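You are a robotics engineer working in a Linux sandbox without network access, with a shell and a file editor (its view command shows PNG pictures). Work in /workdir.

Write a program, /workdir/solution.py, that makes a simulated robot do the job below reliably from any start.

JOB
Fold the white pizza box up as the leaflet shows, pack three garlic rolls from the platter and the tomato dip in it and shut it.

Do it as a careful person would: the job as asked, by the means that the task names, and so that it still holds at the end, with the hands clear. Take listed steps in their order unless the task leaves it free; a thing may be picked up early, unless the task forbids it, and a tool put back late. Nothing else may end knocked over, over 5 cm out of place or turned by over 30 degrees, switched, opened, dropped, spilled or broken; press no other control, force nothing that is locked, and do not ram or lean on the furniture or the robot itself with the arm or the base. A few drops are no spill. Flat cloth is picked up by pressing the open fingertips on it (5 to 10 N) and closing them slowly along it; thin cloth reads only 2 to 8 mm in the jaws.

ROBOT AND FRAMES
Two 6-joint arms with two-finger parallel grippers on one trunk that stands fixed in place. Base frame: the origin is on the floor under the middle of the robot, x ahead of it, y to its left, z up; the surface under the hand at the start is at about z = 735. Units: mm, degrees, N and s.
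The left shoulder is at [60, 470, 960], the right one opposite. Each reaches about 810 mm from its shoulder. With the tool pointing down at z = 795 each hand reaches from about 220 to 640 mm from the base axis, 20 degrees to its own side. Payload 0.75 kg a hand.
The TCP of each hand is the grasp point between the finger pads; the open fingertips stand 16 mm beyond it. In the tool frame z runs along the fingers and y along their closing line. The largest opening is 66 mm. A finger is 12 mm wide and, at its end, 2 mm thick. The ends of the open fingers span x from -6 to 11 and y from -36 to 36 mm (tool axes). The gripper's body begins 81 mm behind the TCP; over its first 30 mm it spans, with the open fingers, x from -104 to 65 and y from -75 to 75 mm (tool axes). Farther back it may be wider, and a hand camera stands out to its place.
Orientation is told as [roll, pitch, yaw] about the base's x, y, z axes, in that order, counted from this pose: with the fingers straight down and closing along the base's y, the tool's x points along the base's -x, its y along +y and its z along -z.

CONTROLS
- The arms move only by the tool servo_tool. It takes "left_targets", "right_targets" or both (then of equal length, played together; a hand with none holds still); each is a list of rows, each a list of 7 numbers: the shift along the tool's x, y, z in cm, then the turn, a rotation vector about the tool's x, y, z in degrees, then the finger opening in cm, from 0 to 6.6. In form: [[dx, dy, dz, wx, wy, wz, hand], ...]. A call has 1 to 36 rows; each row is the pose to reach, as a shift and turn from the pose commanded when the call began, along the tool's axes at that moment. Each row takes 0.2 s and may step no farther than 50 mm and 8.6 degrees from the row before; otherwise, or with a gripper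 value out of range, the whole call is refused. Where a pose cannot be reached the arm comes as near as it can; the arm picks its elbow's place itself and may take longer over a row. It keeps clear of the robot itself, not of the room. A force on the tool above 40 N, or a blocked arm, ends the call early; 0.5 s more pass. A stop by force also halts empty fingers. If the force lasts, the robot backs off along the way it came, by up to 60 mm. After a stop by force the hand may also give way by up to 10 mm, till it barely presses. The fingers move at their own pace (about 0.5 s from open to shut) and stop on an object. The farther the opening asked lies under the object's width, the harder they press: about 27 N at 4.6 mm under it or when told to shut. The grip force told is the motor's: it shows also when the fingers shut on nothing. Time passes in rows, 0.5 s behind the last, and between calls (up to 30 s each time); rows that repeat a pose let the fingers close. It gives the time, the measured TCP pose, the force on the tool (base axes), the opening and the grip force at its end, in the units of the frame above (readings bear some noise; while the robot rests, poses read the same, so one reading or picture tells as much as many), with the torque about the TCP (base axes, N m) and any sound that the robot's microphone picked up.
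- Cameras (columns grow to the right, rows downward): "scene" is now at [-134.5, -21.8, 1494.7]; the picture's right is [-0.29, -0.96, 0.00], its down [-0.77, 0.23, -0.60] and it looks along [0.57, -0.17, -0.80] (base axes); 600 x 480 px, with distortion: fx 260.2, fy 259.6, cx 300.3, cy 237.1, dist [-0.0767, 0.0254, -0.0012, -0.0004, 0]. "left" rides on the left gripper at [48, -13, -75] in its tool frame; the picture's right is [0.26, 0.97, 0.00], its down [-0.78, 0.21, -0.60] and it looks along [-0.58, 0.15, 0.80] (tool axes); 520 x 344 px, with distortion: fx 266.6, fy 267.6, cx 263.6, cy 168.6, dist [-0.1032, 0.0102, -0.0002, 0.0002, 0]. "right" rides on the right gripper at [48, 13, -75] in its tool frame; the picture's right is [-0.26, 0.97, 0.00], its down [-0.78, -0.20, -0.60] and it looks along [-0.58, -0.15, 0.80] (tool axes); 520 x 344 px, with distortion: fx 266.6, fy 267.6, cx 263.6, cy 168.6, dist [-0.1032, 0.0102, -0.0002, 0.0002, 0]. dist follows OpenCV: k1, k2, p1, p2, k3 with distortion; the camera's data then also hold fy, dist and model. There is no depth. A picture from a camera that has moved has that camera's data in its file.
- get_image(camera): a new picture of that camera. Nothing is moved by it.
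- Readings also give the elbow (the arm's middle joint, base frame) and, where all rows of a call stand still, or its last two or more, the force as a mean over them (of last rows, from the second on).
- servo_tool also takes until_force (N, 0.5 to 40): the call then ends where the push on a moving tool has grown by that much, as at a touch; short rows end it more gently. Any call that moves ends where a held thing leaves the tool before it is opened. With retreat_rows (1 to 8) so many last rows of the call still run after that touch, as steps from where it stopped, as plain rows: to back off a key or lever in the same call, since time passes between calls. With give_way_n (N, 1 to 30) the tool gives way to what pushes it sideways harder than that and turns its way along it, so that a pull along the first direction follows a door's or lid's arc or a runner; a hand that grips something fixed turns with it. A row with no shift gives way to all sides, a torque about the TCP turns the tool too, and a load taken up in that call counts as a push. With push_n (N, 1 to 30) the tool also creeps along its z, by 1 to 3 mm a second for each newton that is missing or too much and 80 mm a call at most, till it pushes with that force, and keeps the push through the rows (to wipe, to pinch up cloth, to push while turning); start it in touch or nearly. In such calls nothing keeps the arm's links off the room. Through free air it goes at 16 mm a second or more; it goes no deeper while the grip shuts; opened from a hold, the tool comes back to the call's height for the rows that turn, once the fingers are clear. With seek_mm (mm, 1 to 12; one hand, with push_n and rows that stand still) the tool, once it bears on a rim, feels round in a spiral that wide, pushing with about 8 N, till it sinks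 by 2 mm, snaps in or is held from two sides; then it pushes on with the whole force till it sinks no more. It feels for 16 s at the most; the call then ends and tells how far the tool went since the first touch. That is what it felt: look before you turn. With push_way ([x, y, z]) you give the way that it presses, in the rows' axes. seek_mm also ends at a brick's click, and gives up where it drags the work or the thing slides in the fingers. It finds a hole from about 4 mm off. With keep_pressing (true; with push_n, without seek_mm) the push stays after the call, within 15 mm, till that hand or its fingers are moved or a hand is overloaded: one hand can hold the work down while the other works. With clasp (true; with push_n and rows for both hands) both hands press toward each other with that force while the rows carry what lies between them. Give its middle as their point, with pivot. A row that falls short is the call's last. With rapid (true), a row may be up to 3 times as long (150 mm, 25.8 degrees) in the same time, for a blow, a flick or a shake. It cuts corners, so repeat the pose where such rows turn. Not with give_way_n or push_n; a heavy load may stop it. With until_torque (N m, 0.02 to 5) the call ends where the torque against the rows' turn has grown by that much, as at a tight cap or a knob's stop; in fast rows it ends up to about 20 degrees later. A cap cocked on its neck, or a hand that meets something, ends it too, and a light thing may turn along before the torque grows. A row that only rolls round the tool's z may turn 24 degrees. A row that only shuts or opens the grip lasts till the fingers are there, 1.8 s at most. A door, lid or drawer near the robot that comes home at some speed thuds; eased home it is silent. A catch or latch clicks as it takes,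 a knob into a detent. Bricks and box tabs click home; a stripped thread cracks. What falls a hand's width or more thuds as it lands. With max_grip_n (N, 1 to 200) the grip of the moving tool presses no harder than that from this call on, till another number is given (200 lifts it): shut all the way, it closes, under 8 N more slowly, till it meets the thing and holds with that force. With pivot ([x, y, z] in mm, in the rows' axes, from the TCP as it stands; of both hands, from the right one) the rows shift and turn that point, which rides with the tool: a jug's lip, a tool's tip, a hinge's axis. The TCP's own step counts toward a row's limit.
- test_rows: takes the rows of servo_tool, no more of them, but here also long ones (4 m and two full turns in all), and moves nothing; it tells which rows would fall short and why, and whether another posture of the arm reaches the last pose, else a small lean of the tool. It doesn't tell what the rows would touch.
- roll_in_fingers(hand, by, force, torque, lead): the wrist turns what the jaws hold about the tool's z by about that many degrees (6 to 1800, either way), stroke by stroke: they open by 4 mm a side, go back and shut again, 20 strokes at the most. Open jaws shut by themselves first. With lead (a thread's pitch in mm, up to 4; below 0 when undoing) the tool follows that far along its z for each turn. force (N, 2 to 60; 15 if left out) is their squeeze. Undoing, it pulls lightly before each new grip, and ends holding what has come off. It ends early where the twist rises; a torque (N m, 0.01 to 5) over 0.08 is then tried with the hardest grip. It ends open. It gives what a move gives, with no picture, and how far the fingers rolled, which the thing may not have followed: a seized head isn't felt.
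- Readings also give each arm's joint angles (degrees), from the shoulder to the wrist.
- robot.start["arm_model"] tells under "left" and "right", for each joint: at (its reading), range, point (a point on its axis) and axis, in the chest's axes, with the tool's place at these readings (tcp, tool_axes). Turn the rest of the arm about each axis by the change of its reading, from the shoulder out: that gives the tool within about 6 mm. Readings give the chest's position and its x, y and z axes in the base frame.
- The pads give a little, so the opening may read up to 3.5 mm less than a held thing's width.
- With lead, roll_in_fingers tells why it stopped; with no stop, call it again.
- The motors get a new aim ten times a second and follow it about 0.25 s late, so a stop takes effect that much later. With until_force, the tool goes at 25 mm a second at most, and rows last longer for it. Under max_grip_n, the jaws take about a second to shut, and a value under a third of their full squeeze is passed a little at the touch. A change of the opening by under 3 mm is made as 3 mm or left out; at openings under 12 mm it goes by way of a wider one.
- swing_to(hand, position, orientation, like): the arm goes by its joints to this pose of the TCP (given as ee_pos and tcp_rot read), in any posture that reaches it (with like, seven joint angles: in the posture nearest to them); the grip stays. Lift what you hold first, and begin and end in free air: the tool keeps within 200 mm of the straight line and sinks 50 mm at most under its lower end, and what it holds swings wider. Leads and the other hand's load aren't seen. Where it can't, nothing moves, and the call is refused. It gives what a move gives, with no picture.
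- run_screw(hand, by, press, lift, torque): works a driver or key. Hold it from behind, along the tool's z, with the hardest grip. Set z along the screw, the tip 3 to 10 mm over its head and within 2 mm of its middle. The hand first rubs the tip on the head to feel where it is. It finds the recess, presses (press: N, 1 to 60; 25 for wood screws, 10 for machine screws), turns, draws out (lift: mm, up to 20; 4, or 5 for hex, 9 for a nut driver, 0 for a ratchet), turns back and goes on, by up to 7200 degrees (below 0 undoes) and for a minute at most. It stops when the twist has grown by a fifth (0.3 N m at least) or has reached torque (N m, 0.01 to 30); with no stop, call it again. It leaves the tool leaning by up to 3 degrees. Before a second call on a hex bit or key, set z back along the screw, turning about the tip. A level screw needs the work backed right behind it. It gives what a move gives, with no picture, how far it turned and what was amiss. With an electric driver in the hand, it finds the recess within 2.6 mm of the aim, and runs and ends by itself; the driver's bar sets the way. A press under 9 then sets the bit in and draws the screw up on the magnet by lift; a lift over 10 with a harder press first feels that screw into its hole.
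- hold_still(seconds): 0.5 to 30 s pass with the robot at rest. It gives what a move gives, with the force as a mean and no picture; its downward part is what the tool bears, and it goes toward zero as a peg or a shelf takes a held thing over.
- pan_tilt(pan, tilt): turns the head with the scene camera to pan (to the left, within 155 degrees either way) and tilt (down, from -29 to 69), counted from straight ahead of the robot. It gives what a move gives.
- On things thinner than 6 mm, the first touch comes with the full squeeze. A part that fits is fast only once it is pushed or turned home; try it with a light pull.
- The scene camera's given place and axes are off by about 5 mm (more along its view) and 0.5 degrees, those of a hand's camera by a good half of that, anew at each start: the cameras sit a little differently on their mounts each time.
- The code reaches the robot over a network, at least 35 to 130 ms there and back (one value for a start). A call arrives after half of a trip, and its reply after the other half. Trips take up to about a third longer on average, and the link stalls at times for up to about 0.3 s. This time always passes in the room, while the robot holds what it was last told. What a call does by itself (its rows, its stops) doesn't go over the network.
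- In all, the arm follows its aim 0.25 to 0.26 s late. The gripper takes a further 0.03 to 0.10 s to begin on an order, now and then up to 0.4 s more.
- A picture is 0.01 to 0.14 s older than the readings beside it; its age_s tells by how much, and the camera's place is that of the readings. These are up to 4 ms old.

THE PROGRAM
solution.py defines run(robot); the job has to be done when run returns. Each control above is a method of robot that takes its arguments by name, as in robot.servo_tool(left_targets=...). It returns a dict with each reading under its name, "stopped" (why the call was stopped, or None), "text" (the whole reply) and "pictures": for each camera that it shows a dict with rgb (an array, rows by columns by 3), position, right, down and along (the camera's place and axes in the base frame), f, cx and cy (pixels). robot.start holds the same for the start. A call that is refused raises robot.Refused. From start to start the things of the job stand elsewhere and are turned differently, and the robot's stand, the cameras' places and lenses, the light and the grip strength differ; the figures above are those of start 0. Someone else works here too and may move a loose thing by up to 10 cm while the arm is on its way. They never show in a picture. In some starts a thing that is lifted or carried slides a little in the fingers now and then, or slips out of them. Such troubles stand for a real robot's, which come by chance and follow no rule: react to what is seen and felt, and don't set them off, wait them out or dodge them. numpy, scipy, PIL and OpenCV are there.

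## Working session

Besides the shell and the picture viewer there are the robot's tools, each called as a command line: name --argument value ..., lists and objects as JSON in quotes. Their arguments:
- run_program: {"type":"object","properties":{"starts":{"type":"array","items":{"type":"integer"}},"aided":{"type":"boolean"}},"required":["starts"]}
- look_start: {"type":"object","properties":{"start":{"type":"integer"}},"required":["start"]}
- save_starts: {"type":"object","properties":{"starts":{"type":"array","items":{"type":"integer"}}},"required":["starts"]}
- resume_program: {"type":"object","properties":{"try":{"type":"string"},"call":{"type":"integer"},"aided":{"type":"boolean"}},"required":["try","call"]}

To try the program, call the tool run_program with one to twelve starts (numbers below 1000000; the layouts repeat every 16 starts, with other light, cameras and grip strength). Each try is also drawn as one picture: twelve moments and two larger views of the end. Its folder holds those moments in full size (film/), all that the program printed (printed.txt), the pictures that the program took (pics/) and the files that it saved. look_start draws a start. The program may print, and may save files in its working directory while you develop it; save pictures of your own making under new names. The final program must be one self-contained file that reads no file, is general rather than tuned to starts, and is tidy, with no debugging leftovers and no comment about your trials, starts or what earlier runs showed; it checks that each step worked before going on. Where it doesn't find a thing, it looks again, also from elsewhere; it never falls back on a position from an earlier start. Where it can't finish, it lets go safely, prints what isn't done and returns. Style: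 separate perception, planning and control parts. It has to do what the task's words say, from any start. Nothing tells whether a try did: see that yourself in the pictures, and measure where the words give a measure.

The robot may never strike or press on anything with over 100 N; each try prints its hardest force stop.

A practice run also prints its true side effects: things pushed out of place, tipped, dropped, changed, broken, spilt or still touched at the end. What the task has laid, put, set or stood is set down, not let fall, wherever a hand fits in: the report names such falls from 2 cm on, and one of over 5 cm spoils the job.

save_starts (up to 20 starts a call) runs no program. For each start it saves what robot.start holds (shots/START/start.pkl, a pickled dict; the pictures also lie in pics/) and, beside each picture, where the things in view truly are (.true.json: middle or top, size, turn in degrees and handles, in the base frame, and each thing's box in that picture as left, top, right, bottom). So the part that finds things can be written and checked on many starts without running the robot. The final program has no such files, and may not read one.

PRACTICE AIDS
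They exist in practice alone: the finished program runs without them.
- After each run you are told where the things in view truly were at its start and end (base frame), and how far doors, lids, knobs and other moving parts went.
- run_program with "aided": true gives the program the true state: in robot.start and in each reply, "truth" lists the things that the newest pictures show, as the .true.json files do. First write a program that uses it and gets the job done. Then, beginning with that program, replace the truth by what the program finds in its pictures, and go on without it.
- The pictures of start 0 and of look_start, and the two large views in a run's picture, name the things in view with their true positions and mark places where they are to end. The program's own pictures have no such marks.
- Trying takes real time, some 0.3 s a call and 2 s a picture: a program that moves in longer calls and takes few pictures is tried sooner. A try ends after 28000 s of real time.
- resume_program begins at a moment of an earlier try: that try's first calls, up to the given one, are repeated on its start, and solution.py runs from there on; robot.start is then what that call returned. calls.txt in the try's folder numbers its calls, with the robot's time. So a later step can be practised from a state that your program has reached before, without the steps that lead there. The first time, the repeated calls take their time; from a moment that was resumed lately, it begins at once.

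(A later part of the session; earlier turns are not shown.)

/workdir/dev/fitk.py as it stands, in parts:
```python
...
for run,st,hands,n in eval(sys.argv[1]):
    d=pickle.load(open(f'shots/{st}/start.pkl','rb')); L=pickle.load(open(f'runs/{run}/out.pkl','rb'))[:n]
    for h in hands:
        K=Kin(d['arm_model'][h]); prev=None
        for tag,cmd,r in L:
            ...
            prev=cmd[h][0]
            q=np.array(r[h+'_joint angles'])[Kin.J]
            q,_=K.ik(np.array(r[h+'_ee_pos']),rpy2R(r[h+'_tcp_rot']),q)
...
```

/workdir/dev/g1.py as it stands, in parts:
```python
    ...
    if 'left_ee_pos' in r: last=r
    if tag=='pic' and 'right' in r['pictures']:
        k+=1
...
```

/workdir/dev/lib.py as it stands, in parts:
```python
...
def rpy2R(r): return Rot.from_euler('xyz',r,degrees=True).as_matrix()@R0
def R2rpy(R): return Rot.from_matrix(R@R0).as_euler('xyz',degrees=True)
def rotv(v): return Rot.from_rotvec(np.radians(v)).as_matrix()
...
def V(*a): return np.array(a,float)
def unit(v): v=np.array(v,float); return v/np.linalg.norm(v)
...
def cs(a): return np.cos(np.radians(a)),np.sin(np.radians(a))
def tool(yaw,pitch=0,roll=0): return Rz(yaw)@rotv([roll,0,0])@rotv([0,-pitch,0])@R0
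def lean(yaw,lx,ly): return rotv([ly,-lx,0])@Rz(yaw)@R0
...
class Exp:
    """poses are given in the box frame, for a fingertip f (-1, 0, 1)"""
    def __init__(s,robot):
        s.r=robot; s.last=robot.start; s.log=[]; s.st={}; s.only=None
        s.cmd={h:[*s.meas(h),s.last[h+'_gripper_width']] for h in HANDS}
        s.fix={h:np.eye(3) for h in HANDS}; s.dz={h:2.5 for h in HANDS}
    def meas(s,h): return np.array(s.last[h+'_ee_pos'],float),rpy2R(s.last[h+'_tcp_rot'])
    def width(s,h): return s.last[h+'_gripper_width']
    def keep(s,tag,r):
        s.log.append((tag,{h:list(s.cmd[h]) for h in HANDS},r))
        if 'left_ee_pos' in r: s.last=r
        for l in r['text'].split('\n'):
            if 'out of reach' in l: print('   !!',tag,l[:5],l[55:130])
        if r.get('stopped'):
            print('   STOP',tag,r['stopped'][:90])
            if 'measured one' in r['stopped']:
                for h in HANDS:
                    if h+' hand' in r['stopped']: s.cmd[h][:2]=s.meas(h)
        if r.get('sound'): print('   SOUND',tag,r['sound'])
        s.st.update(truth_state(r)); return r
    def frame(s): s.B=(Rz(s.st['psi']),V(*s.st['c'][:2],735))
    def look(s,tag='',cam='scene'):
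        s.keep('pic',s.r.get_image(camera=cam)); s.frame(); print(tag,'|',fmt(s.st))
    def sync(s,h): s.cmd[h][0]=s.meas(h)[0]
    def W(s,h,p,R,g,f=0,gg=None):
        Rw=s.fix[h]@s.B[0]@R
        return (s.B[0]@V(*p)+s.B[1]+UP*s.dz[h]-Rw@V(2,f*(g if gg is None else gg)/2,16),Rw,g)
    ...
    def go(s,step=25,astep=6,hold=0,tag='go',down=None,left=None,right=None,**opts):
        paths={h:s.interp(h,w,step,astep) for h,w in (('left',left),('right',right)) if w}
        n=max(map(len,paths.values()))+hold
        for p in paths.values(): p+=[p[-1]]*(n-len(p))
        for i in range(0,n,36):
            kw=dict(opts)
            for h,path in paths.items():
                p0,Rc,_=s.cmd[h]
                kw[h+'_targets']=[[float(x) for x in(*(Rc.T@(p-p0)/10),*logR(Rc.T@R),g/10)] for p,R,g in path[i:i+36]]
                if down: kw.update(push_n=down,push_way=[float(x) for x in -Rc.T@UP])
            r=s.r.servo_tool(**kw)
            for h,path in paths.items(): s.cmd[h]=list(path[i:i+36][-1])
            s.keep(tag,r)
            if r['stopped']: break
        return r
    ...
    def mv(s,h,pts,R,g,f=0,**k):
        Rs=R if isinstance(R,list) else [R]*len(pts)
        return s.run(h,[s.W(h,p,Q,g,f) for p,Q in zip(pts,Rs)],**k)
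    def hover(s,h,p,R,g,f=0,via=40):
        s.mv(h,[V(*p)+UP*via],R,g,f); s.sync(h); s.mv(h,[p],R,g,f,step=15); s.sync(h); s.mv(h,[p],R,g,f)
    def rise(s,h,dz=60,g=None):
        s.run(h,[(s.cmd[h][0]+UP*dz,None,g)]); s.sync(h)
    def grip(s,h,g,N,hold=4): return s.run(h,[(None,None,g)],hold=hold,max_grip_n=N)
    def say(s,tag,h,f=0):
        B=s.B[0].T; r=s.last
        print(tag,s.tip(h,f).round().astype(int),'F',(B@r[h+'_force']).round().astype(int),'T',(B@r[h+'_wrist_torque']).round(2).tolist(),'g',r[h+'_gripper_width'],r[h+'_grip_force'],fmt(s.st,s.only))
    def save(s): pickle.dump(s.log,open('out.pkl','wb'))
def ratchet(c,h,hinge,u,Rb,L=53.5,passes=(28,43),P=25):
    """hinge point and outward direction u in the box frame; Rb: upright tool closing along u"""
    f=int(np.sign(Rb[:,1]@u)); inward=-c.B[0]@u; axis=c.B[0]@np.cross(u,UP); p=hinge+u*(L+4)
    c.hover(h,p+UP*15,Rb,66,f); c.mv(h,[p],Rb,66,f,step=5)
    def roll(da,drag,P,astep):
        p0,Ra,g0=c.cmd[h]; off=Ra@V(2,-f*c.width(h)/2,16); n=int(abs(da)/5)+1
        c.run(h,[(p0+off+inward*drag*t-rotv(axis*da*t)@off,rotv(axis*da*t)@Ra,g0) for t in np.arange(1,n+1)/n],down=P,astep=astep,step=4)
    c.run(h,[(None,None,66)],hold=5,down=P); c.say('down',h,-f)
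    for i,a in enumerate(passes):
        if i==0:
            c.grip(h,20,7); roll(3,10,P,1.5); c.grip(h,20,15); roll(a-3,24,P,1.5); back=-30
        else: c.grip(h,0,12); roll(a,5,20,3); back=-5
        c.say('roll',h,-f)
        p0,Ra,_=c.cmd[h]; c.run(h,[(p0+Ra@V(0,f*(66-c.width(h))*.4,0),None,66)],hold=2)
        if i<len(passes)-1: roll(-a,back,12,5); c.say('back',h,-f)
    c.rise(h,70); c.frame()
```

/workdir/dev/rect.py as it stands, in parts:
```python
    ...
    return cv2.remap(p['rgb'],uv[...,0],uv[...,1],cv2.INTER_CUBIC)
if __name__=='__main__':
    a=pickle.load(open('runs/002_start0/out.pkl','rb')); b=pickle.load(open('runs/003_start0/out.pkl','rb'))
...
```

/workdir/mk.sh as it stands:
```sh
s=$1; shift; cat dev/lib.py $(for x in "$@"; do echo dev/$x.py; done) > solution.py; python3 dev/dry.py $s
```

View /workdir/tmp/a.jpg

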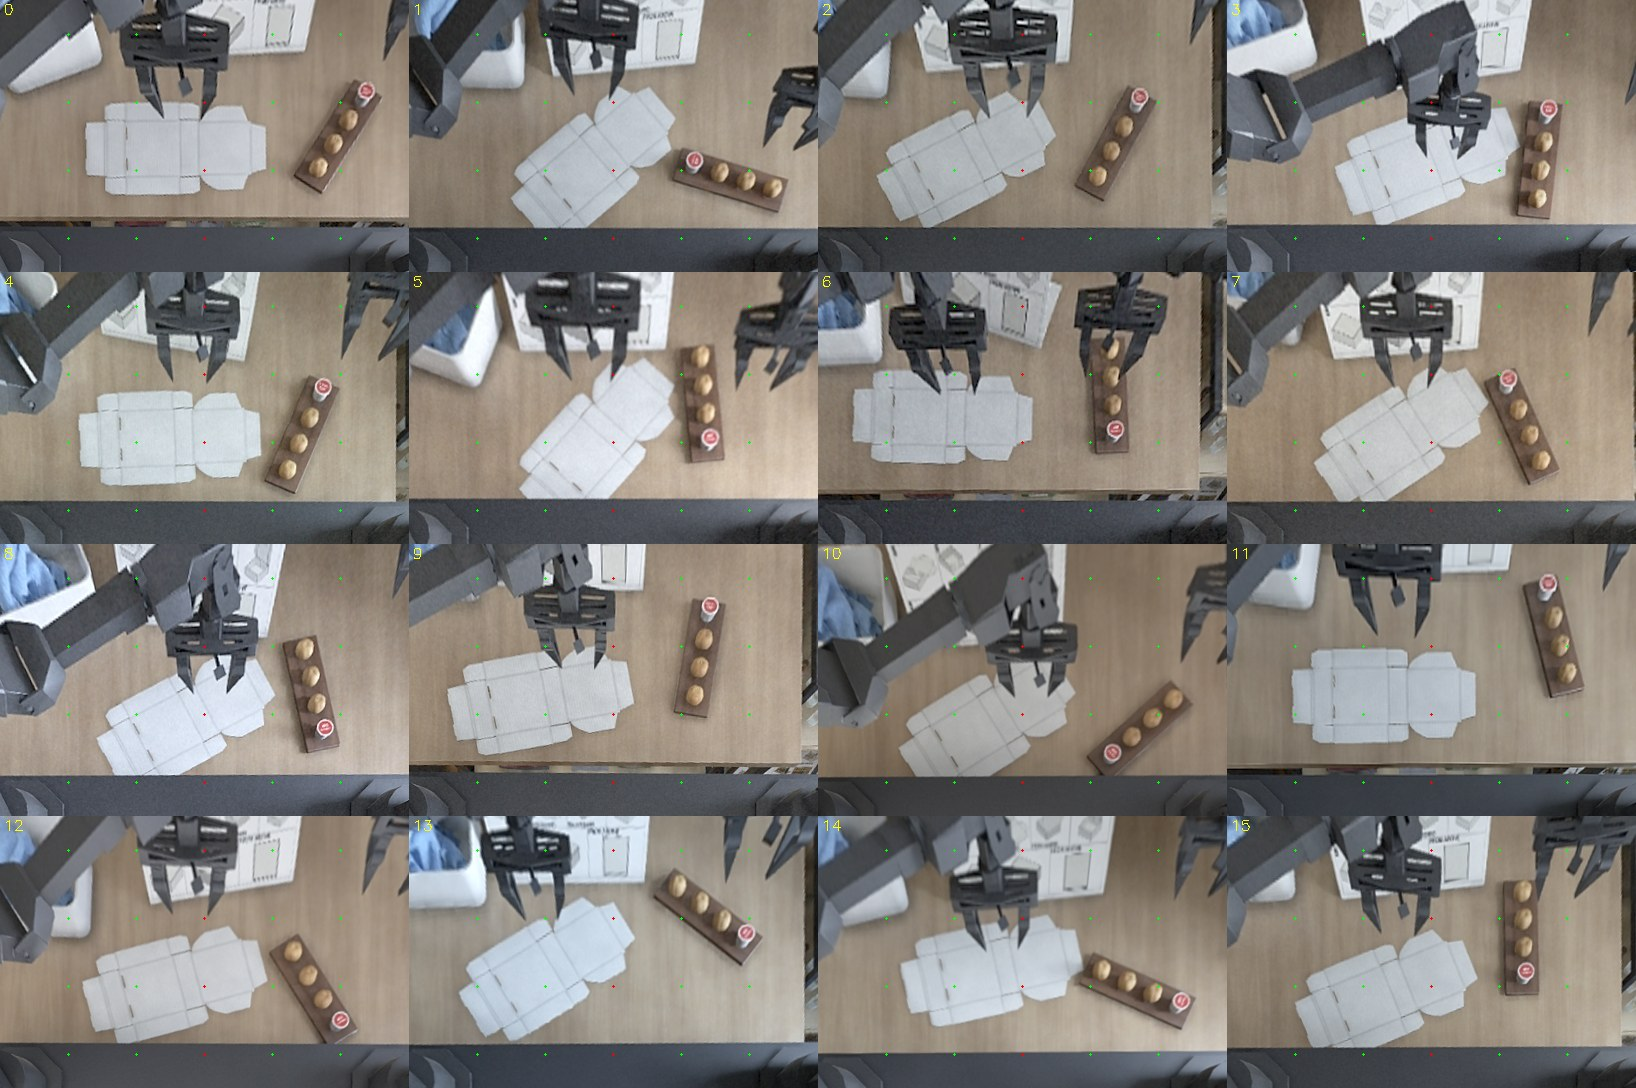

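```bash
cd /workdir && cat > dev/dry.py <<'E'
import sys,json,runpy; sys.path.insert(0,'dev')
from lib import *; from kin import Kin
BOXES=[((-35,-75,-110),(35,75,-81)),((-125,-21,-150),(-60,21,-92)),((-60,-30,-200),(35,30,-110)),((40,-22,-98),(65,22,-72)),((-25,-50,-81),(25,50,-45))]
def cloud(b,n=4):
    g=np.stack(np.meshgrid(*[np.linspace(b[0][i],b[1][i],n) for i in range(3)]),-1).reshape(-1,3); return g
PTS=np.vstack([cloud(b,5) for b in BOXES[:4]])
def sdf(P,b):
    c=(V(*b[0])+b[1])/2; e=(V(*b[1])-b[0])/2; q=np.abs(P-c)-e
    return np.linalg.norm(np.maximum(q,0),axis=1)+np.minimum(q.max(1),0)
def body(K,q):
    p,R,P,A=K.fk(q,True); return p,R,PTS@R.T+p,P[2]+np.linspace(0,1,8)[:,None]*(P[4]-P[2])
def gap(a,b):
    d=[]
    for x,y in((a,b),(b,a)):
        L=(x[2]-y[0])@y[1]; F=(x[3]-y[0])@y[1]
        d+=[min(sdf(L,bx).min(),sdf(F,bx).min()-35) for bx in BOXES]
    return min(min(d),np.linalg.norm(a[3][:,None]-b[3],axis=2).min()-70)
class Fake:
    class Refused(Exception): pass
    def __init__(s,n,start=None):
        s.start=start or pickle.load(open(f'shots/{n}/start.pkl','rb'))
        st0=pickle.load(open(f'shots/{n}/start.pkl','rb')); s.pics=st0['pictures']
        s.tr=s.start.get('truth') or json.load(open(f'shots/{n}/pics/000_scene.true.json'))['things']; s.start['truth']=s.tr
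        s.K={h:Kin(st0['arm_model'][h]) for h in HANDS}; s.q={h:np.delete(s.start[h+'_joint angles'],2) for h in s.K}
        s.c={h:[np.array(s.start[h+'_ee_pos']),rpy2R(s.start[h+'_tcp_rot']),66] for h in s.K}; s.n=0
    def rep(s):
        r=dict(s.start); r['pictures']={}; r['text']=''; r['stopped']=None; r['sound']=None
        for h in s.K:
            r[h+'_ee_pos']=list(s.c[h][0]); r[h+'_tcp_rot']=list(R2rpy(s.c[h][1])); r[h+'_gripper_width']=max(s.c[h][2],s.fakeg(h)); r[h+'_joint angles']=list(np.insert(s.q[h],2,0)); r[h+'_grip_force']=10
        return r
    def fakeg(s,h): return 45 if s.c[h][2] in(1,20) else 0
    def servo_tool(s,left_targets=None,right_targets=None,**k):
        s.n+=1; T={h:r for h,r in (('left',left_targets),('right',right_targets)) if r}; c0={h:list(s.c[h]) for h in T}; W={}
        def note(k,v): W[k]=min(W.get(k,999),v)
        for i in range(len(next(iter(T.values())))):
            for h,rows in T.items():
                r=rows[i]; p=c0[h][0]+c0[h][1]@V(*r[:3])*10; R=c0[h][1]@rotv(r[3:6]); s.q[h],e=s.K[h].ik(p,R,s.q[h]); s.c[h]=[p,R,r[6]*10]
                note(h+' ik',16-e*8); note(h+' sing',abs(s.q[h][4])+5); note(h+' elbow',s.q[h][2]-8)
            if i%2==0 or i==len(rows)-1:
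                b={h:body(s.K[h],s.q[h]) for h in HANDS}; note('hands',gap(b['left'],b['right']))
                for h in T: note(h+' table',b[h][2][:,2].min()-735+5); note(h+' platform',sdf(b[h][2],((-500,-900,0),(180,900,833))).min())
        bad={k:round(v) for k,v in W.items() if v<15}
        if bad:
            import traceback; fr=[f for f in traceback.extract_stack() if f.filename=='solution.py' and f.name not in('go','run','mv','<module>')]
            print('  !!',s.n,[(f.name,f.lineno) for f in fr][-2:],bad,file=sys.stderr)
        return s.rep()
    def swing_to(s,hand,position,orientation,**k):
        s.c[hand][:2]=np.array(position),rpy2R(orientation); s.q[hand],e=s.K[hand].ik(*s.c[hand][:2],s.q[hand])
        if e>1: print('  !! swing',hand,e,file=sys.stderr)
        return s.rep()
    def get_image(s,camera): return dict(stopped=None,text='',truth=s.tr,pictures={camera:s.pics[camera]})
    def hold_still(s,seconds): return s.rep()
    def pan_tilt(s,**k): return s.rep()
if __name__=='__main__':
    import os,io,contextlib,glob
    a=sys.argv[1]
    if ':' in a:
        d=glob.glob('runs/'+a.split(':')[0]+'*')[0]; log=pickle.load(open(d+'/out.pkl','rb')); st=dict([r for _,_,r in log if 'left_ee_pos' in r][-1]); st['truth']=log[-1][2]['truth']
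        f=Fake(int(d.split('start')[1])%16,st)
    else: f=Fake(int(a))
    g=runpy.run_path('solution.py'); os.chdir('tmp')
    with contextlib.redirect_stdout(io.StringIO()): g['run'](f)
    print('dry ok',f.n,'calls')
E
python3 - <<'E'
s=open('dev/lib.py').read()
s=s[:s.index('def ratchet')]
s+='''def stroke(c,h,hinge,u,Rb,reach,angs,first=False,P=25,close=None):
    """one ratchet stroke; the outer finger starts at `reach` from the hinge"""
    c.frame(); f=int(np.sign(Rb[:,1]@u)); inward=-c.B[0]@u; axis=c.B[0]@np.cross(u,UP); p=hinge+u*reach
    c.mv(h,[p+UP*14],Rb,66,f); c.sync(h); c.mv(h,[p+UP*12],Rb,66,f); c.sync(h); c.mv(h,[p+UP*2],Rb,66,f,step=5)
    def roll(da,drag,P,astep):
        p0,Ra,g0=c.cmd[h]; off=Ra@V(2,-f*c.width(h)/2,16); n=int(abs(da)/5)+1
        c.run(h,[(p0+off+inward*drag*t-rotv(axis*da*t)@off,rotv(axis*da*t)@Ra,g0) for t in np.arange(1,n+1)/n],down=P,astep=astep,step=4)
    c.run(h,[(None,None,66)],hold=4,down=P); c.say('down',h,-f); at=0
    if first: c.grip(h,20,7); roll(3,10,P,1.5); c.grip(h,20,15); at=3
    else: c.grip(h,20,11)
    for a in angs:
        roll(a-at,(a-at)*(1 if first else .1),P,1.5 if first else 3); at=a; c.say(a,h,-f)
        if c.last[h+'_grip_force']<2: break
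    if close:
        p0,Ra,_=c.cmd[h]; g0=c.width(h)
        for g in close:
            c.run(h,[(p0-Ra@V(0,f*(g0-g)/2,0),None,g)],hold=3,down=P,max_grip_n=16); c.say('close',h,-f)
    p0,Ra,_=c.cmd[h]; c.run(h,[(p0+Ra@V(0,f*(66-c.width(h))*.45,0),None,66)],hold=1)
    roll(-at,-5-(25 if first else 0),8,6); c.rise(h,28); c.say('set',h,-f)
def fold_side(c,h,sx):
    k='Sf' if sx>0 else 'Sn'; c.only=(k,); hinge=V(81.5*sx,0,0); u=V(sx,0,0); Rb=tool(-90,0,-3)
    c.frame(); c.mv(h,[hinge+u*57+UP*80],Rb,66,sx); c.sync(h)
    for i in range(7):
        a=c.st[k]
        if a>78: break
        stroke(c,h,hinge,u,Rb,53.5*cs(a)[0]+(4 if a<3 else 6),(10,16,20,24,28) if a<3 else (30,55) if a<55 else (25,48),first=a<3,close=(35,25,15) if a>=55 else None)
    c.rise(h,80); c.look()
def hold_lid(c,Y=-235,P=25):
    h='right'; R=tool(70-c.st['psi'],30); c.hover(h,V(0,Y,15),R,0,via=60); c.mv(h,[V(0,Y,3)],R,0,step=5)
    c.run(h,[(None,None,0)],hold=6,down=P,keep_pressing=True); c.say('hold',h)
def fold_ear(c,h,sx,sy,R,top=160,z=25):
    k='E'+'bf'[sy>0]+'nf'[sx>0]; c.only=(k,'Sf' if sx>0 else 'Sn'); c.frame()
    def at(a,r=35): k,s=cs(a); return V(81.5*sx,78.3*sy,z)+r*V(-sx*s,sy*k,0)+14*V(sx*k,sy*s,0)
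    p=at(0)+V(sx*22,0,0); c.mv(h,[p+UP*60],R,0); c.sync(h); c.mv(h,[p],R,0); c.sync(h)
    for a0,a1 in((0,90),(90,140),(140,top)):
        c.mv(h,[at(a) for a in np.arange(a0,a1+1,10)],R,0,step=8); c.say(a1,h)
    c.mv(h,[at(a) for a in (130,100,80)],R,0); c.rise(h,60); c.say('set',h)
'''
open('dev/lib.py','w').write(s)
E
cat > dev/e6.py <<'E'
def run(robot):
    c=Exp(robot); h='left'
    c.go(left=[(c.meas('left')[0]+[0,200,20],None,None)]); c.look('start')
    fold_side(c,h,1); fold_side(c,h,-1)
    c.save()
E
sed -i 's/for i in range(7):/for i in range(6):/' dev/lib.py; sh mk.sh 4 e6
```

```text
dry ok 185 calls
```

run_program --starts '[4]' --aided true

```text
start 4: the program crashed; ended at 0 s after 1 calls; force stops 0; side effects: none; picture: runs/019_start4/film.png
truly, at the start (base frame, mm): white pizza box middle [407.0, 173.0, 736.0], turned -178.0 degrees; garlic roll middle [378.0, -264.0, 760.0], turned -163.0 degrees; white pizza box inside top [407.0, 172.0, 738.0], turned -178.0 degrees; garlic roll middle [452.0, -295.0, 760.0], turned -123.0 degrees; garlic roll middle [305.0, -233.0, 760.0], turned 157.0 degrees; tomato dip middle [525.0, -326.0, 760.0], turned -113.0 degrees; white pizza box right back ear middle [303.0, 62.0, 736.0], turned to 0.0 degrees (shut 90.0, open 0.0); white pizza box back wall middle [411.0, 65.0, 736.0], turned to -0.0 degrees (shut 90.0, open 0.0); white pizza box right lid wing middle [318.0, -45.0, 736.0], turned to 0.0 degrees (shut 90.0, open 0.0); white pizza box lid middle [415.0, -38.0, 736.0], turned to 0.0 degrees (shut 90.0, open 0.0); white pizza box right side middle [299.0, 169.0, 736.0], turned to -0.0 degrees (shut 90.0, open 0.0); platter middle [415.0, -280.0, 741.0], turned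 -113.0 degrees; white pizza box left back ear middle [519.0, 70.0, 736.0], turned to 0.0 degrees (shut 90.0, open 0.0); white pizza box left lid wing middle [513.0, -37.0, 736.0], turned to 0.0 degrees (shut 90.0, open 0.0); white pizza box lid flap middle [419.0, -136.0, 736.0], turned to 0.0 degrees (shut 90.0, open 0.0); white pizza box left side middle [515.0, 178.0, 736.0], turned to -0.0 degrees (shut 90.0, open 0.0)
truly, at the end (base frame, mm): white pizza box middle [407.0, 173.0, 736.0], turned -178.0 degrees; garlic roll middle [378.0, -264.0, 760.0], turned -163.0 degrees; white pizza box inside top [407.0, 172.0, 738.0], turned -178.0 degrees; garlic roll middle [452.0, -295.0, 760.0], turned -123.0 degrees; garlic roll middle [305.0, -233.0, 760.0], turned 157.0 degrees; tomato dip middle [525.0, -326.0, 760.0], turned -113.0 degrees; white pizza box right back ear middle [303.0, 62.0, 736.0], turned to 0.0 degrees (shut 90.0, open 0.0); white pizza box back wall middle [411.0, 65.0, 736.0], turned to -0.0 degrees (shut 90.0, open 0.0); white pizza box right lid wing middle [318.0, -45.0, 736.0], turned to 0.0 degrees (shut 90.0, open 0.0); white pizza box lid middle [415.0, -38.0, 736.0], turned to 0.0 degrees (shut 90.0, open 0.0); white pizza box right side middle [299.0, 169.0, 736.0], turned to -0.0 degrees (shut 90.0, open 0.0); platter middle [415.0, -280.0, 741.0], turned -113.0 degrees; white pizza box left back ear middle [519.0, 70.0, 736.0], turned to 0.0 degrees (shut 90.0, open 0.0); white pizza box left lid wing middle [513.0, -37.0, 736.0], turned to 0.0 degrees (shut 90.0, open 0.0); white pizza box lid flap middle [419.0, -136.0, 736.0], turned to 0.0 degrees (shut 90.0, open 0.0); white pizza box left side middle [515.0, 178.0, 736.0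], turned to -0.0 degrees (shut 90.0, open 0.0)
truly, parts that move: white pizza box right back ear turns from 90 (shut) to 0 (open) degrees: 0 at the start, 0 to 0 on the way, 0 at the end; white pizza box back wall turns from 90 (shut) to 0 (open) degrees: -0 at the start, -0 to -0 on the way, -0 at the end; white pizza box right lid wing turns from 90 (shut) to 0 (open) degrees: 0 at the start, 0 to 0 on the way, 0 at the end; white pizza box lid turns from 90 (shut) to 0 (open) degrees: 0 at the start, 0 to 0 on the way, 0 at the end; white pizza box right side turns from 90 (shut) to 0 (open) degrees: -0 at the start, -0 to -0 on the way, -0 at the end; white pizza box left back ear turns from 90 (shut) to 0 (open) degrees: 0 at the start, 0 to 0 on the way, 0 at the end; white pizza box left lid wing turns from 90 (shut) to 0 (open) degrees: 0 at the start, 0 to 0 on the way, 0 at the end; white pizza box lid flap turns from 90 (shut) to 0 (open) degrees: 0 at the start, 0 to 0 on the way, 0 at the end
Traceback (most recent call last):
  File "solution.py", line 128, in run
    c.go(left=[(c.meas('left')[0]+[0,200,20],None,None)]); c.look('start')
    ~~~~^^^^^^^^^^^^^^^^^^^^^^^^^^^^^^^^^^^^^^^^^^^^^^^^^
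  File "solution.py", line 71, in go
    r=s.r.servo_tool(**kw)
Refused: 6.609999999999999 is not a number from 0 to 6.6
```

```bash
cd /workdir; head -42 runs/019*/printed.txt
```

```text
Traceback (most recent call last):
  File "solution.py", line 128, in run
    c.go(left=[(c.meas('left')[0]+[0,200,20],None,None)]); c.look('start')
    ~~~~^^^^^^^^^^^^^^^^^^^^^^^^^^^^^^^^^^^^^^^^^^^^^^^^^
  File "solution.py", line 71, in go
    r=s.r.servo_tool(**kw)
Refused: 6.609999999999999 is not a number from 0 to 6.6
```

```bash
cd /workdir; sed -i 's#\*logR(Rc.T@R),g/10)#*logR(Rc.T@R),min(max(g,0),66)/10)#' dev/lib.py; sh mk.sh 4 e6
```

```text
dry ok 185 calls
```

run_program --starts '[4]' --aided true

```text
start 4: the program ran to its end; ended at 252 s after 145 calls; force stops 2, the hardest at 47 N; side effects: none; picture: runs/020_start4/film.png
truly, at the start (base frame, mm): white pizza box middle [407.0, 173.0, 736.0], turned -178.0 degrees; garlic roll middle [378.0, -264.0, 760.0], turned -163.0 degrees; white pizza box inside top [407.0, 172.0, 738.0], turned -178.0 degrees; garlic roll middle [452.0, -295.0, 760.0], turned -123.0 degrees; garlic roll middle [305.0, -233.0, 760.0], turned 157.0 degrees; tomato dip middle [525.0, -326.0, 760.0], turned -113.0 degrees; white pizza box right back ear middle [303.0, 62.0, 736.0], turned to 0.0 degrees (shut 90.0, open 0.0); white pizza box back wall middle [411.0, 65.0, 736.0], turned to -0.0 degrees (shut 90.0, open 0.0); white pizza box right lid wing middle [318.0, -45.0, 736.0], turned to 0.0 degrees (shut 90.0, open 0.0); white pizza box lid middle [415.0, -38.0, 736.0], turned to 0.0 degrees (shut 90.0, open 0.0); white pizza box right side middle [299.0, 169.0, 736.0], turned to -0.0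 degrees (shut 90.0, open 0.0); platter middle [415.0, -280.0, 741.0], turned -113.0 degrees; white pizza box left back ear middle [519.0, 70.0, 736.0], turned to 0.0 degrees (shut 90.0, open 0.0); white pizza box left lid wing middle [513.0, -37.0, 736.0], turned to 0.0 degrees (shut 90.0, open 0.0); white pizza box lid flap middle [419.0, -136.0, 736.0], turned to 0.0 degrees (shut 90.0, open 0.0); white pizza box left side middle [515.0, 178.0, 736.0], turned to -0.0 degrees (shut 90.0, open 0.0)
truly, at the end (base frame, mm): white pizza box middle [437.0, 122.0, 737.0], turned -171.0 degrees; garlic roll middle [378.0, -264.0, 760.0], turned -163.0 degrees; white pizza box inside top [437.0, 120.0, 738.0], turned -171.0 degrees; garlic roll middle [452.0, -295.0, 760.0], turned -123.0 degrees; garlic roll middle [304.0, -233.0, 760.0], turned 157.0 degrees; tomato dip middle [525.0, -327.0, 760.0], turned -113.0 degrees; white pizza box right side middle [330.0, 104.0, 737.0], turned to -0.0 degrees (shut 90.0, open 0.0); white pizza box right front ear middle [313.0, 210.0, 737.0], turned to 0.6 degrees (shut 90.0, open 0.0); white pizza box right back ear middle [348.0, -2.0, 737.0], turned to 0.6 degrees (shut 90.0, open 0.0); white pizza box front wall middle [419.0, 229.0, 737.0], turned to 0.0 degrees (shut 90.0, open 0.0); white pizza box back wall middle [455.0, 15.0, 737.0], turned to -0.0 degrees (shut 90.0, open 0.0); white pizza box wall top middle [415.0, 258.0, 737.0], turned to -0.0 degrees (shut 90.0, open 0.0); white pizza box inner wall middle [410.0, 287.0, 737.0], turned to 0.0 degrees (shut 90.0, open 0.0); white pizza box right lid wing middle [376.0, -106.0, 737.0], turned to 0.1 degrees (shut 90.0, open 0.0); white pizza box left side middle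 [534.0, 138.0, 758.0], turned to 52.6 degrees (shut 90.0, open 0.0); white pizza box left front ear middle [516.0, 244.0, 758.0], turned to -0.0 degrees (shut 90.0, open 0.0)
truly, parts that move: white pizza box right back ear turns from 90 (shut) to 0 (open) degrees: 0 at the start, 0 to 0.7 on the way, 0.6 at the end; white pizza box back wall turns from 90 (shut) to 0 (open) degrees: -0 at the start, -0 to 0.3 on the way, -0 at the end; white pizza box right lid wing turns from 90 (shut) to 0 (open) degrees: 0 at the start, 0 to 0.1 on the way, 0.1 at the end; white pizza box lid turns from 90 (shut) to 0 (open) degrees: 0 at the start, 0 to 0 on the way, 0 at the end; white pizza box right side turns from 90 (shut) to 0 (open) degrees: -0 at the start, -0.1 to 1.2 on the way, -0 at the end; white pizza box left back ear turns from 90 (shut) to 0 (open) degrees: 0 at the start, 0 to 0 on the way, 0 at the end; white pizza box left lid wing turns from 90 (shut) to 0 (open) degrees: 0 at the start, 0 to 0.1 on the way, 0.1 at the end; white pizza box lid flap turns from 90 (shut) to 0 (open) degrees: 0 at the start, 0 to 0 on the way, 0 at the end
w 1: the arm would meet the robot's body; short by 4.0 mm and 0
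down [-57   3  26] F [-2 10 32] T [0.5, 0.78, -0.22] g 64.1 0.0 395,123,1 psi=10
10 [-93  -3   5] F [-10   5  21] T [0.2, 0.25, 0.01] g 19.4 1.6 401,121,1 psi=9
   !! go left  n: row 4 (row 4: the arm would meet the robot's body; short by 3.0 mm and 1
   !! go left  n: row 1 (row 1: the arm would meet the robot's body; short by 14.0 mm and 
set [-54   0  21] F [11 -3 24] T [0.23, 0.36, -0.04] g 63.2 0.1 396,122,1 psi=10
   !! go left  n: row 1 (row 1: the arm would meet the robot's body; short by 17.0 mm and 
   !! go left  n: row 1 (row 1: the arm would meet the robot's body; short by 17.0 mm and 
   !! go left  n: row 1 (row 1: the arm would meet the robot's body; short by 4.0 mm and 0
down [-54   0  21] F [ 5  5 32] T [0.47, 0.68, -0.13] g 63.5 0.1 396,122,1 psi=10
10 [-90  -4   4] F [-4  4 25] T [0.27, 0.27, 0.02] g 20.9 0.0 396,122,1 psi=10
   !! go left  n: row 3 (row 3: the arm would meet the robot's body; short by 3.0 mm and 1
   !! go left  n: row 1 (row 1: the arm would meet the robot's body; short by 13.0 mm and 
set [-50  -3  14] F [11 -3 23] T [0.21, 0.49, -0.08] g 63.5 0.1 381,123,1 psi=12
   !! go left  n: row 1 (row 1: the arm would meet the robot's body; short by 22.0 mm and 
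   !! go left  n: row 1 (row 1: the arm would meet the robot's body; short by 21.0 mm and 
   !! go left  n: row 1 (row 1: the arm would meet the robot's body; short by 5.0 mm and 0
down [-50  -3  14] F [ 8  1 31] T [0.4, 0.75, -0.12] g 63.5 0.0 381,123,1 psi=12
10 [-89  -5   2] F [-5  4 23] T [0.25, -0.23, 0.13] g 21.2 0.4 381,123,1 psi=12
   !! go left  n: row 3 (row 3: the arm would meet the robot's body; short by 2.0 mm and 0
set [-99  10  11] F [ 0 -3 -2] T [-0.01, -0.01, -0.03] g 65.8 0.0 385,126,0 psi=11
down [-70  -4   3] F [-4 10 27] T [0.35, 0.98, -0.33] g 66.1 0.8 386,123,1 psi=11
10 [-113   -2    2] F [-9  7 25] T [0.19, -0.12, 0.07] g 18.3 0.0 408,114,1 psi=11
   !! go left  n: row 9 (row 9: the arm would meet the robot's body; short by 2.0 mm and 1
   !! go left  n: row 1 (row 1: the arm would meet the robot's body; short by 10.0 mm and 
set [-114   -2    2] F [ 6 -7  7] T [0.03, 0.13, 0.04] g 65.0 0.0 415,122,0 psi=11
down [-70  -8   2] F [-6 13 28] T [0.37, 1.04, -0.32] g 66.1 0.8 415,121,1 psi=10
10 [-113   -5    2] F [-10   8  26] T [0.15, -0.07, 0.08] g 18.3 0.0 438,108,1 psi=10
set [-126   -1    8] F [ 0 -3 -1] T [-0.05, -0.06, -0.1] g 66.1 0.0 437,122,1 psi=9
 | 437,122,1 psi=9 Sf=53
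```

```bash
cd /workdir; head -42 runs/020*/printed.txt
```

```text
start | 407,173,0 psi=2
down [76  0  1] F [-19  14  27] T [0.16, -0.66, 0.31] g 63.2 0.0 407,173,0 psi=2
10 [82  1  1] F [ 1  2 26] T [0.07, 0.87, -0.11] g 50.2 15.9 412,173,0 psi=2 Sf=12
16 [81  1  1] F [ 4  1 25] T [0.25, 0.78, -0.18] g 50.2 15.7 412,173,0 psi=2 Sf=18
20 [80  1  1] F [ 5  0 25] T [0.24, 0.73, -0.14] g 50.2 16.3 412,173,0 psi=2 Sf=23
24 [79  1  2] F [ 7  0 22] T [0.07, 0.41, -0.18] g 49.9 14.3 412,173,0 psi=2 Sf=27
28 [78  1  1] F [ 7  1 25] T [0.14, 0.5, -0.15] g 49.9 14.3 411,173,0 psi=2 Sf=32
set [76  3  5] F [ 4 -2 -2] T [-0.03, -0.05, 0.03] g 65.8 0.0 404,173,1 psi=2 Sf=10
down [80 -4  1] F [-7  6 15] T [0.13, -0.31, 0.11] g 65.0 0.0 404,173,1 psi=2 Sf=10
30 [78 -1  1] F [-7  4 26] T [0.11, 0.87, -0.01] g 49.9 8.6 420,167,0 Sf=42
55 [72  7 -6] F [-6  4 20] T [0.06, 0.37, -0.02] g 48.4 10.4 431,159,0 psi=1 Sf=70
set [74 -1  2] F [ 6 -5 -1] T [-0.05, -0.07, -0.05] g 65.8 0.5 416,168,1 psi=1 Sf=33
down [72 -3  2] F [-11   8  16] T [0.21, -0.27, 0.16] g 64.1 0.0 416,168,1 psi=1 Sf=33
30 [76 -2  1] F [-6  5 24] T [0.27, 0.62, 0.03] g 34.5 8.6 436,158,0 psi=1 Sf=74
   STOP go stopped in row 12 (left hand): the force on the tool passed its limit at 47 N (the reading
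55 [69  8 -3] F [-1  1  5] T [-0.14, 0.87, -0.2] g 22.6 11.8 450,147,2 psi=2 tilt=1 Sf=115
set [74 -1  2] F [ 2 -1  0] T [0.0, 0.0, 0.05] g 66.1 0.0 440,152,1 psi=3 Sf=60
down [52 -2  2] F [-9  7 14] T [0.11, -0.29, 0.13] g 65.0 0.2 440,152,1 psi=3 Sf=60
25 [59  0  1] F [-7  3 25] T [0.19, 0.42, 0.04] g 20.6 0.7 463,142,0 psi=2 Sf=107
close [59  0  1] F [-8  6 26] T [0.25, 0.56, -0.08] g 35.1 0.1 463,142,0 psi=2 Sf=91
close [60  0  1] F [-7  3 25] T [0.12, 0.45, -0.08] g 26.1 0.1 465,141,0 psi=2 Sf=100
close [61 -2  1] F [-4  3 24] T [0.24, 0.22, 0.01] g 15.4 5.1 466,141,0 psi=3 Sf=114
set [58  3 10] F [-4  3  0] T [0.02, -0.05, 0.04] g 65.8 0.1 456,144,1 psi=4 Sf=62
down [51 -3  2] F [-9  8 14] T [0.18, -0.24, 0.15] g 64.4 0.1 456,144,1 psi=4 Sf=62
25 [59 -2  1] F [-7  4 25] T [0.24, 0.46, 0.02] g 20.6 0.9 479,135,0 psi=3 Sf=107
close [59 -2  1] F [-10   7  27] T [0.25, 0.52, -0.11] g 34.5 0.1 479,135,0 psi=3 Sf=92
close [60 -2  1] F [-5  4 26] T [0.33, 0.41, -0.05] g 24.4 0.1 481,134,0 psi=3 Sf=103
close [62 -3  1] F [-4  3 26] T [0.22, 0.34, -0.14] g 15.9 3.2 482,134,0 psi=3 Sf=113
   !! go left  n: row 6 (row 6: joint 2 at its end (1 is at the shoulder); short by 3.0 mm
set [59  2 14] F [0 0 2] T [0.01, -0.05, 0.02] g 66.1 0.1 472,137,1 psi=4 Sf=63
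down [ 60 -12   7] F [-13   9   6] T [0.03, 0.03, 0.03] g 66.1 0.1 469,137,1 psi=4 Sf=63
   STOP go stopped in row 3 (left hand): the force on the tool passed its limit at 40 N (the readings
25 [ 79 -14   2] F [-3  3  1] T [0.09, 0.03, 0.01] g 19.7 0.2 473,135,1 psi=6 Sf=70
   !! go left  n: row 3 (row 3: joint 2 at its end (1 is at the shoulder); short by 0.0 mm
close [ 89 -24  25] F [-13  10   7] T [-0.02, 0.04, 0.08] g 34.8 0.0 473,134,1 psi=6 Sf=63
close [ 87 -22  10] F [-6  3 23] T [0.3, 0.7, -0.03] g 27.0 12.6 474,135,1 psi=6 Sf=52
close [ 87 -22  10] F [-1  1 25] T [0.34, 0.7, -0.09] g 27.0 15.8 474,135,1 psi=6 Sf=53
   !! go left  n: row 1 (row 1: joint 2 at its end (1 is at the shoulder); short by 10.0 m
   !! go left  n: row 1 (row 1: joint 2 at its end (1 is at the shoulder); short by 3.0 mm
set [ 74 -18   2] F [ 7 -4  5] T [0.0, 0.15, 0.0] g 65.5 0.1 456,140,0 psi=7 Sf=53
 | 450,141,0 psi=8 Sf=53
down [-54   1  26] F [ 4  6 25] T [0.57, 0.49, -0.17] g 63.8 0.0 436,138,0 psi=10
```

```bash
cd /workdir
cat > dev/e7.py <<'E'
def run(robot):
    c=Exp(robot); rng=np.random.default_rng(1)
    for h,s in(('left',1),('right',-1)): 
        p,R=V(330,s*330,950),tool(-s*30); c.keep('swing',robot.swing_to(hand=h,position=p.tolist(),orientation=R2rpy(R).tolist())); c.cmd[h]=[p,R,0]
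    def pose(s):
        r=rng.uniform(330,520); a=rng.uniform(10,42); k,n=cs(a); R=lean(-s*a+rng.uniform(-60,60),*(V(k,-s*n)*rng.uniform(-10,45)+V(n,s*k)*rng.uniform(-25,25)))
        return V(60+r*k,s*(470-r*n),1075+rng.uniform(-20,60))+R[:,2]*200,R,0
    for i in range(14): c.go(step=45,astep=8,tag='free',left=[pose(1)],right=[pose(-1)])
    for h,s in(('left',1),('right',-1)): c.run(h,[(V(330,s*400,900),tool(-s*20),0)],step=45,astep=8)
    c.look(); h='left'
    for X,Y,pitch in((0,150,0),(0,-60,20)):
        R=tool(-45,pitch); p,R,_=c.W(h,V(X,Y,3),R,0)
        c.run(h,[(p+UP*50,R,0)],tag='free'); b=c.meas(h)[0]-c.cmd[h][0]; p=p-b; rad=unit((p-V(60,470,0))*[1,1,0]); tan=np.cross(UP,rad)
        for d in((0,0,0),(-3,0,-8),(-6,0,-16),(-6,6,-16),(-6,-6,-16),(-10,0,-16),(-3,0,-16),(-3,0,-6),(0,0,10),(0,0,70)):
            r=c.run(h,[(p+rad*d[0]+tan*d[1]+UP*d[2],R,0)],tag='press',step=12)
            if r['stopped']: break
    c.log.append(('start',None,robot.start)); c.save()
E
sh mk.sh 4 e7
```

```text
dry ok 38 calls
```

run_program --starts '[4,12]' --aided true

```text
start 4: the program ran to its end; ended at 61 s after 41 calls; force stops 0; side effects: none; picture: runs/021_start4/film.png
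truly, at the start (base frame, mm): white pizza box middle [407.0, 173.0, 736.0], turned -178.0 degrees; garlic roll middle [378.0, -264.0, 760.0], turned -163.0 degrees; white pizza box inside top [407.0, 172.0, 738.0], turned -178.0 degrees; garlic roll middle [452.0, -295.0, 760.0], turned -123.0 degrees; garlic roll middle [305.0, -233.0, 760.0], turned 157.0 degrees; tomato dip middle [525.0, -326.0, 760.0], turned -113.0 degrees; white pizza box right back ear middle [303.0, 62.0, 736.0], turned to 0.0 degrees (shut 90.0, open 0.0); white pizza box back wall middle [411.0, 65.0, 736.0], turned to -0.0 degrees (shut 90.0, open 0.0); white pizza box right lid wing middle [318.0, -45.0, 736.0], turned to 0.0 degrees (shut 90.0, open 0.0); white pizza box lid middle [415.0, -38.0, 736.0], turned to 0.0 degrees (shut 90.0, open 0.0); white pizza box right side middle [299.0, 169.0, 736.0], turned to -0.0 degrees (shut 90.0, open 0.0); platter middle [415.0, -280.0, 741.0], turned -113.0 degrees; white pizza box left back ear middle [519.0, 70.0, 736.0], turned to 0.0 degrees (shut 90.0, open 0.0); white pizza box left lid wing middle [513.0, -37.0, 736.0], turned to 0.0 degrees (shut 90.0, open 0.0); white pizza box lid flap middle [419.0, -136.0, 736.0], turned to 0.0 degrees (shut 90.0, open 0.0); white pizza box left side middle [515.0, 178.0, 736.0], turned to -0.0 degrees (shut 90.0, open 0.0)
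truly, at the end (base frame, mm): white pizza box middle [409.0, 171.0, 737.0], turned -178.0 degrees; garlic roll middle [378.0, -264.0, 760.0], turned -163.0 degrees; white pizza box inside top [409.0, 169.0, 738.0], turned -178.0 degrees; garlic roll middle [452.0, -295.0, 760.0], turned -123.0 degrees; garlic roll middle [305.0, -233.0, 760.0], turned 157.0 degrees; tomato dip middle [525.0, -326.0, 760.0], turned -113.0 degrees; white pizza box back wall middle [413.0, 63.0, 737.0], turned to -0.0 degrees (shut 90.0, open 0.0); white pizza box right side middle [301.0, 166.0, 737.0], turned to 0.0 degrees (shut 90.0, open 0.0); white pizza box right back ear middle [306.0, 59.0, 737.0], turned to 0.0 degrees (shut 90.0, open 0.0); white pizza box left side middle [517.0, 175.0, 737.0], turned to 0.0 degrees (shut 90.0, open 0.0); white pizza box left back ear middle [521.0, 68.0, 737.0], turned to 0.0 degrees (shut 90.0, open 0.0); white pizza box front wall middle [405.0, 279.0, 737.0], turned to 0.0 degrees (shut 90.0, open 0.0); white pizza box lid middle [418.0, -40.0, 736.0], turned to 0.0 degrees (shut 90.0, open 0.0); white pizza box wall top middle [403.0, 309.0, 737.0], turned to -0.2 degrees (shut 90.0, open 0.0); white pizza box right front ear middle [297.0, 274.0, 737.0], turned to 0.0 degrees (shut 90.0, open 0.0); white pizza box right lid wing middle [320.0, -48.0, 737.0], turned to 0.0 degrees (shut 90.0, open 0.0)
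truly, parts that move: white pizza box right back ear turns from 90 (shut) to 0 (open) degrees: 0 at the start, 0 to 0 on the way, 0 at the end; white pizza box back wall turns from 90 (shut) to 0 (open) degrees: -0 at the start, -0 to -0 on the way, -0 at the end; white pizza box right lid wing turns from 90 (shut) to 0 (open) degrees: 0 at the start, 0 to 0 on the way, 0 at the end; white pizza box lid turns from 90 (shut) to 0 (open) degrees: 0 at the start, 0 to 0 on the way, 0 at the end; white pizza box right side turns from 90 (shut) to 0 (open) degrees: -0 at the start, -0 to -0 on the way, 0 at the end; white pizza box left back ear turns from 90 (shut) to 0 (open) degrees: 0 at the start, 0 to 0 on the way, 0 at the end; white pizza box left lid wing turns from 90 (shut) to 0 (open) degrees: 0 at the start, 0 to 0 on the way, 0 at the end; white pizza box lid flap turns from 90 (shut) to 0 (open) degrees: 0 at the start, 0 to 0 on the way, 0 at the end
 | 407,173,0 psi=2

start 12: the program ran to its end; ended at 51 s after 34 calls; force stops 1, the hardest at 52 N; side effects: none; picture: runs/021_start12/film.png
truly, at the start (base frame, mm): white pizza box middle [378.0, 162.0, 736.0], turned -165.0 degrees; garlic roll middle [408.0, -287.0, 760.0], turned 72.0 degrees; white pizza box inside top [379.0, 160.0, 738.0], turned -165.0 degrees; garlic roll middle [475.0, -244.0, 760.0], turned 32.0 degrees; garlic roll middle [340.0, -329.0, 760.0], turned 112.0 degrees; tomato dip middle [272.0, -372.0, 760.0], turned 122.0 degrees; white pizza box right back ear middle [302.0, 30.0, 736.0], turned to 0.0 degrees (shut 90.0, open 0.0); white pizza box back wall middle [406.0, 57.0, 736.0], turned to -0.0 degrees (shut 90.0, open 0.0); platter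 middle [374.0, -308.0, 741.0], turned 122.0 degrees; white pizza box right lid wing middle [340.0, -71.0, 736.0], turned to 0.0 degrees (shut 90.0, open 0.0); white pizza box lid middle [433.0, -42.0, 736.0], turned to 0.0 degrees (shut 90.0, open 0.0); white pizza box right side middle [274.0, 134.0, 736.0], turned to -0.0 degrees (shut 90.0, open 0.0); white pizza box left back ear middle [511.0, 86.0, 736.0], turned to 0.0 degrees (shut 90.0, open 0.0); white pizza box left lid wing middle [528.0, -20.0, 736.0], turned to 0.0 degrees (shut 90.0, open 0.0); white pizza box lid flap middle [459.0, -137.0, 736.0], turned to 0.0 degrees (shut 90.0, open 0.0); white pizza box left side middle [483.0, 190.0, 736.0], turned to -0.0 degrees (shut 90.0, open 0.0)
truly, at the end (base frame, mm): white pizza box middle [377.0, 162.0, 737.0], turned -165.0 degrees; garlic roll middle [408.0, -287.0, 760.0], turned 72.0 degrees; white pizza box inside top [378.0, 161.0, 738.0], turned -165.0 degrees; garlic roll middle [475.0, -244.0, 760.0], turned 32.0 degrees; garlic roll middle [340.0, -329.0, 760.0], turned 112.0 degrees; tomato dip middle [272.0, -372.0, 760.0], turned 122.0 degrees; white pizza box back wall middle [405.0, 58.0, 736.0], turned to -0.0 degrees (shut 90.0, open 0.0); white pizza box right back ear middle [301.0, 30.0, 737.0], turned to 0.0 degrees (shut 90.0, open 0.0); white pizza box right side middle [273.0, 134.0, 737.0], turned to 0.0 degrees (shut 90.0, open 0.0); white pizza box left back ear middle [510.0, 86.0, 737.0], turned to 0.0 degrees (shut 90.0, open 0.0); white pizza box left side middle [482.0, 190.0, 737.0], turned to 0.0 degrees (shut 90.0, open 0.0); white pizza box lid middle [432.0, -42.0, 736.0], turned to 0.0 degrees (shut 90.0,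 open 0.0); white pizza box front wall middle [349.0, 267.0, 737.0], turned to 0.1 degrees (shut 90.0, open 0.0); platter middle [374.0, -308.0, 741.0], turned 122.0 degrees; white pizza box right lid wing middle [339.0, -70.0, 737.0], turned to 0.0 degrees (shut 90.0, open 0.0); white pizza box left lid wing middle [527.0, -20.0, 737.0], turned to 0.0 degrees (shut 90.0, open 0.0)
truly, parts that move: white pizza box right back ear turns from 90 (shut) to 0 (open) degrees: 0 at the start, 0 to 0 on the way, 0 at the end; white pizza box back wall turns from 90 (shut) to 0 (open) degrees: -0 at the start, -0 to -0 on the way, -0 at the end; white pizza box right lid wing turns from 90 (shut) to 0 (open) degrees: 0 at the start, 0 to 0 on the way, 0 at the end; white pizza box lid turns from 90 (shut) to 0 (open) degrees: 0 at the start, 0 to 0 on the way, 0 at the end; white pizza box right side turns from 90 (shut) to 0 (open) degrees: -0 at the start, -0 to -0 on the way, 0 at the end; white pizza box left back ear turns from 90 (shut) to 0 (open) degrees: 0 at the start, 0 to 0 on the way, 0 at the end; white pizza box left lid wing turns from 90 (shut) to 0 (open) degrees: 0 at the start, 0 to 0 on the way, 0 at the end; white pizza box lid flap turns from 90 (shut) to 0 (open) degrees: 0 at the start, 0 to 0 on the way, 0 at the end
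 | 378,162,0 psi=15
   STOP press stopped in row 1 (left hand): the force on the tool passed its limit at 52 N (the readings
```

```bash
cd /workdir; ls runs; cat dev/fitk.py
```

```text
002_start0
003_start0
004_start0
005_start0
006_start3
007_start3
008_start3
009_start3
010_start3
011_start3
012_start3
013_start3
014_start3
015_start3
016_start3
017_start3
018_start10
019_start4
020_start4
021_start12
021_start4
import sys; sys.path.insert(0,'dev')
from ctl0 import *; from kin import Kin
np.set_printoptions(precision=3,suppress=True,linewidth=200)
D=[]
for run,st,hands,n in eval(sys.argv[1]):
    d=pickle.load(open(f'shots/{st}/start.pkl','rb')); L=pickle.load(open(f'runs/{run}/out.pkl','rb'))[:n]
    for h in hands:
        K=Kin(d['arm_model'][h]); prev=None
        for tag,cmd,r in L:
            if h+'_ee_pos' not in r or r['stopped']: continue
            if prev is not None and np.allclose(prev,cmd[h][0]): continue
            prev=cmd[h][0]
            q=np.array(r[h+'_joint angles'])[Kin.J]
            q,_=K.ik(np.array(r[h+'_ee_pos']),rpy2R(r[h+'_tcp_rot']),q)
            qc,e=K.ik(cmd[h][0],cmd[h][1],q)
            if e>1: continue
            p,R,J=K.jac(q); _,_,P,A=K.fk(q,True)
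            tau=J.T@np.r_[np.array(r[h+'_force'])/1000,r[h+'_wrist_torque']]
            g=[np.array([A[i]@np.cross(X-P[i],[0,0,-1e-3]) if i<=k else 0 for i in range(6)]) for X,k in ((P[2],1),(P[4],3),(p,5))]
            D.append((np.radians(q-qc),tau,np.array(g)))
dq=np.array([d[0] for d in D]); tau=np.array([d[1] for d in D]); g=np.array([d[2] for d in D])
print(len(D))
for i in range(6):
    A=np.c_[tau[:,i],g[:,:,i]]; x=np.linalg.lstsq(A,dq[:,i],rcond=1e-4)[0]
    print(i,'kp',1/x[0],'grav/kp',x[1:],'res deg',np.degrees(np.std(A@x-dq[:,i])),'sd dq',np.degrees(dq[:,i].std()),'tau sd',tau[:,i].std())
```

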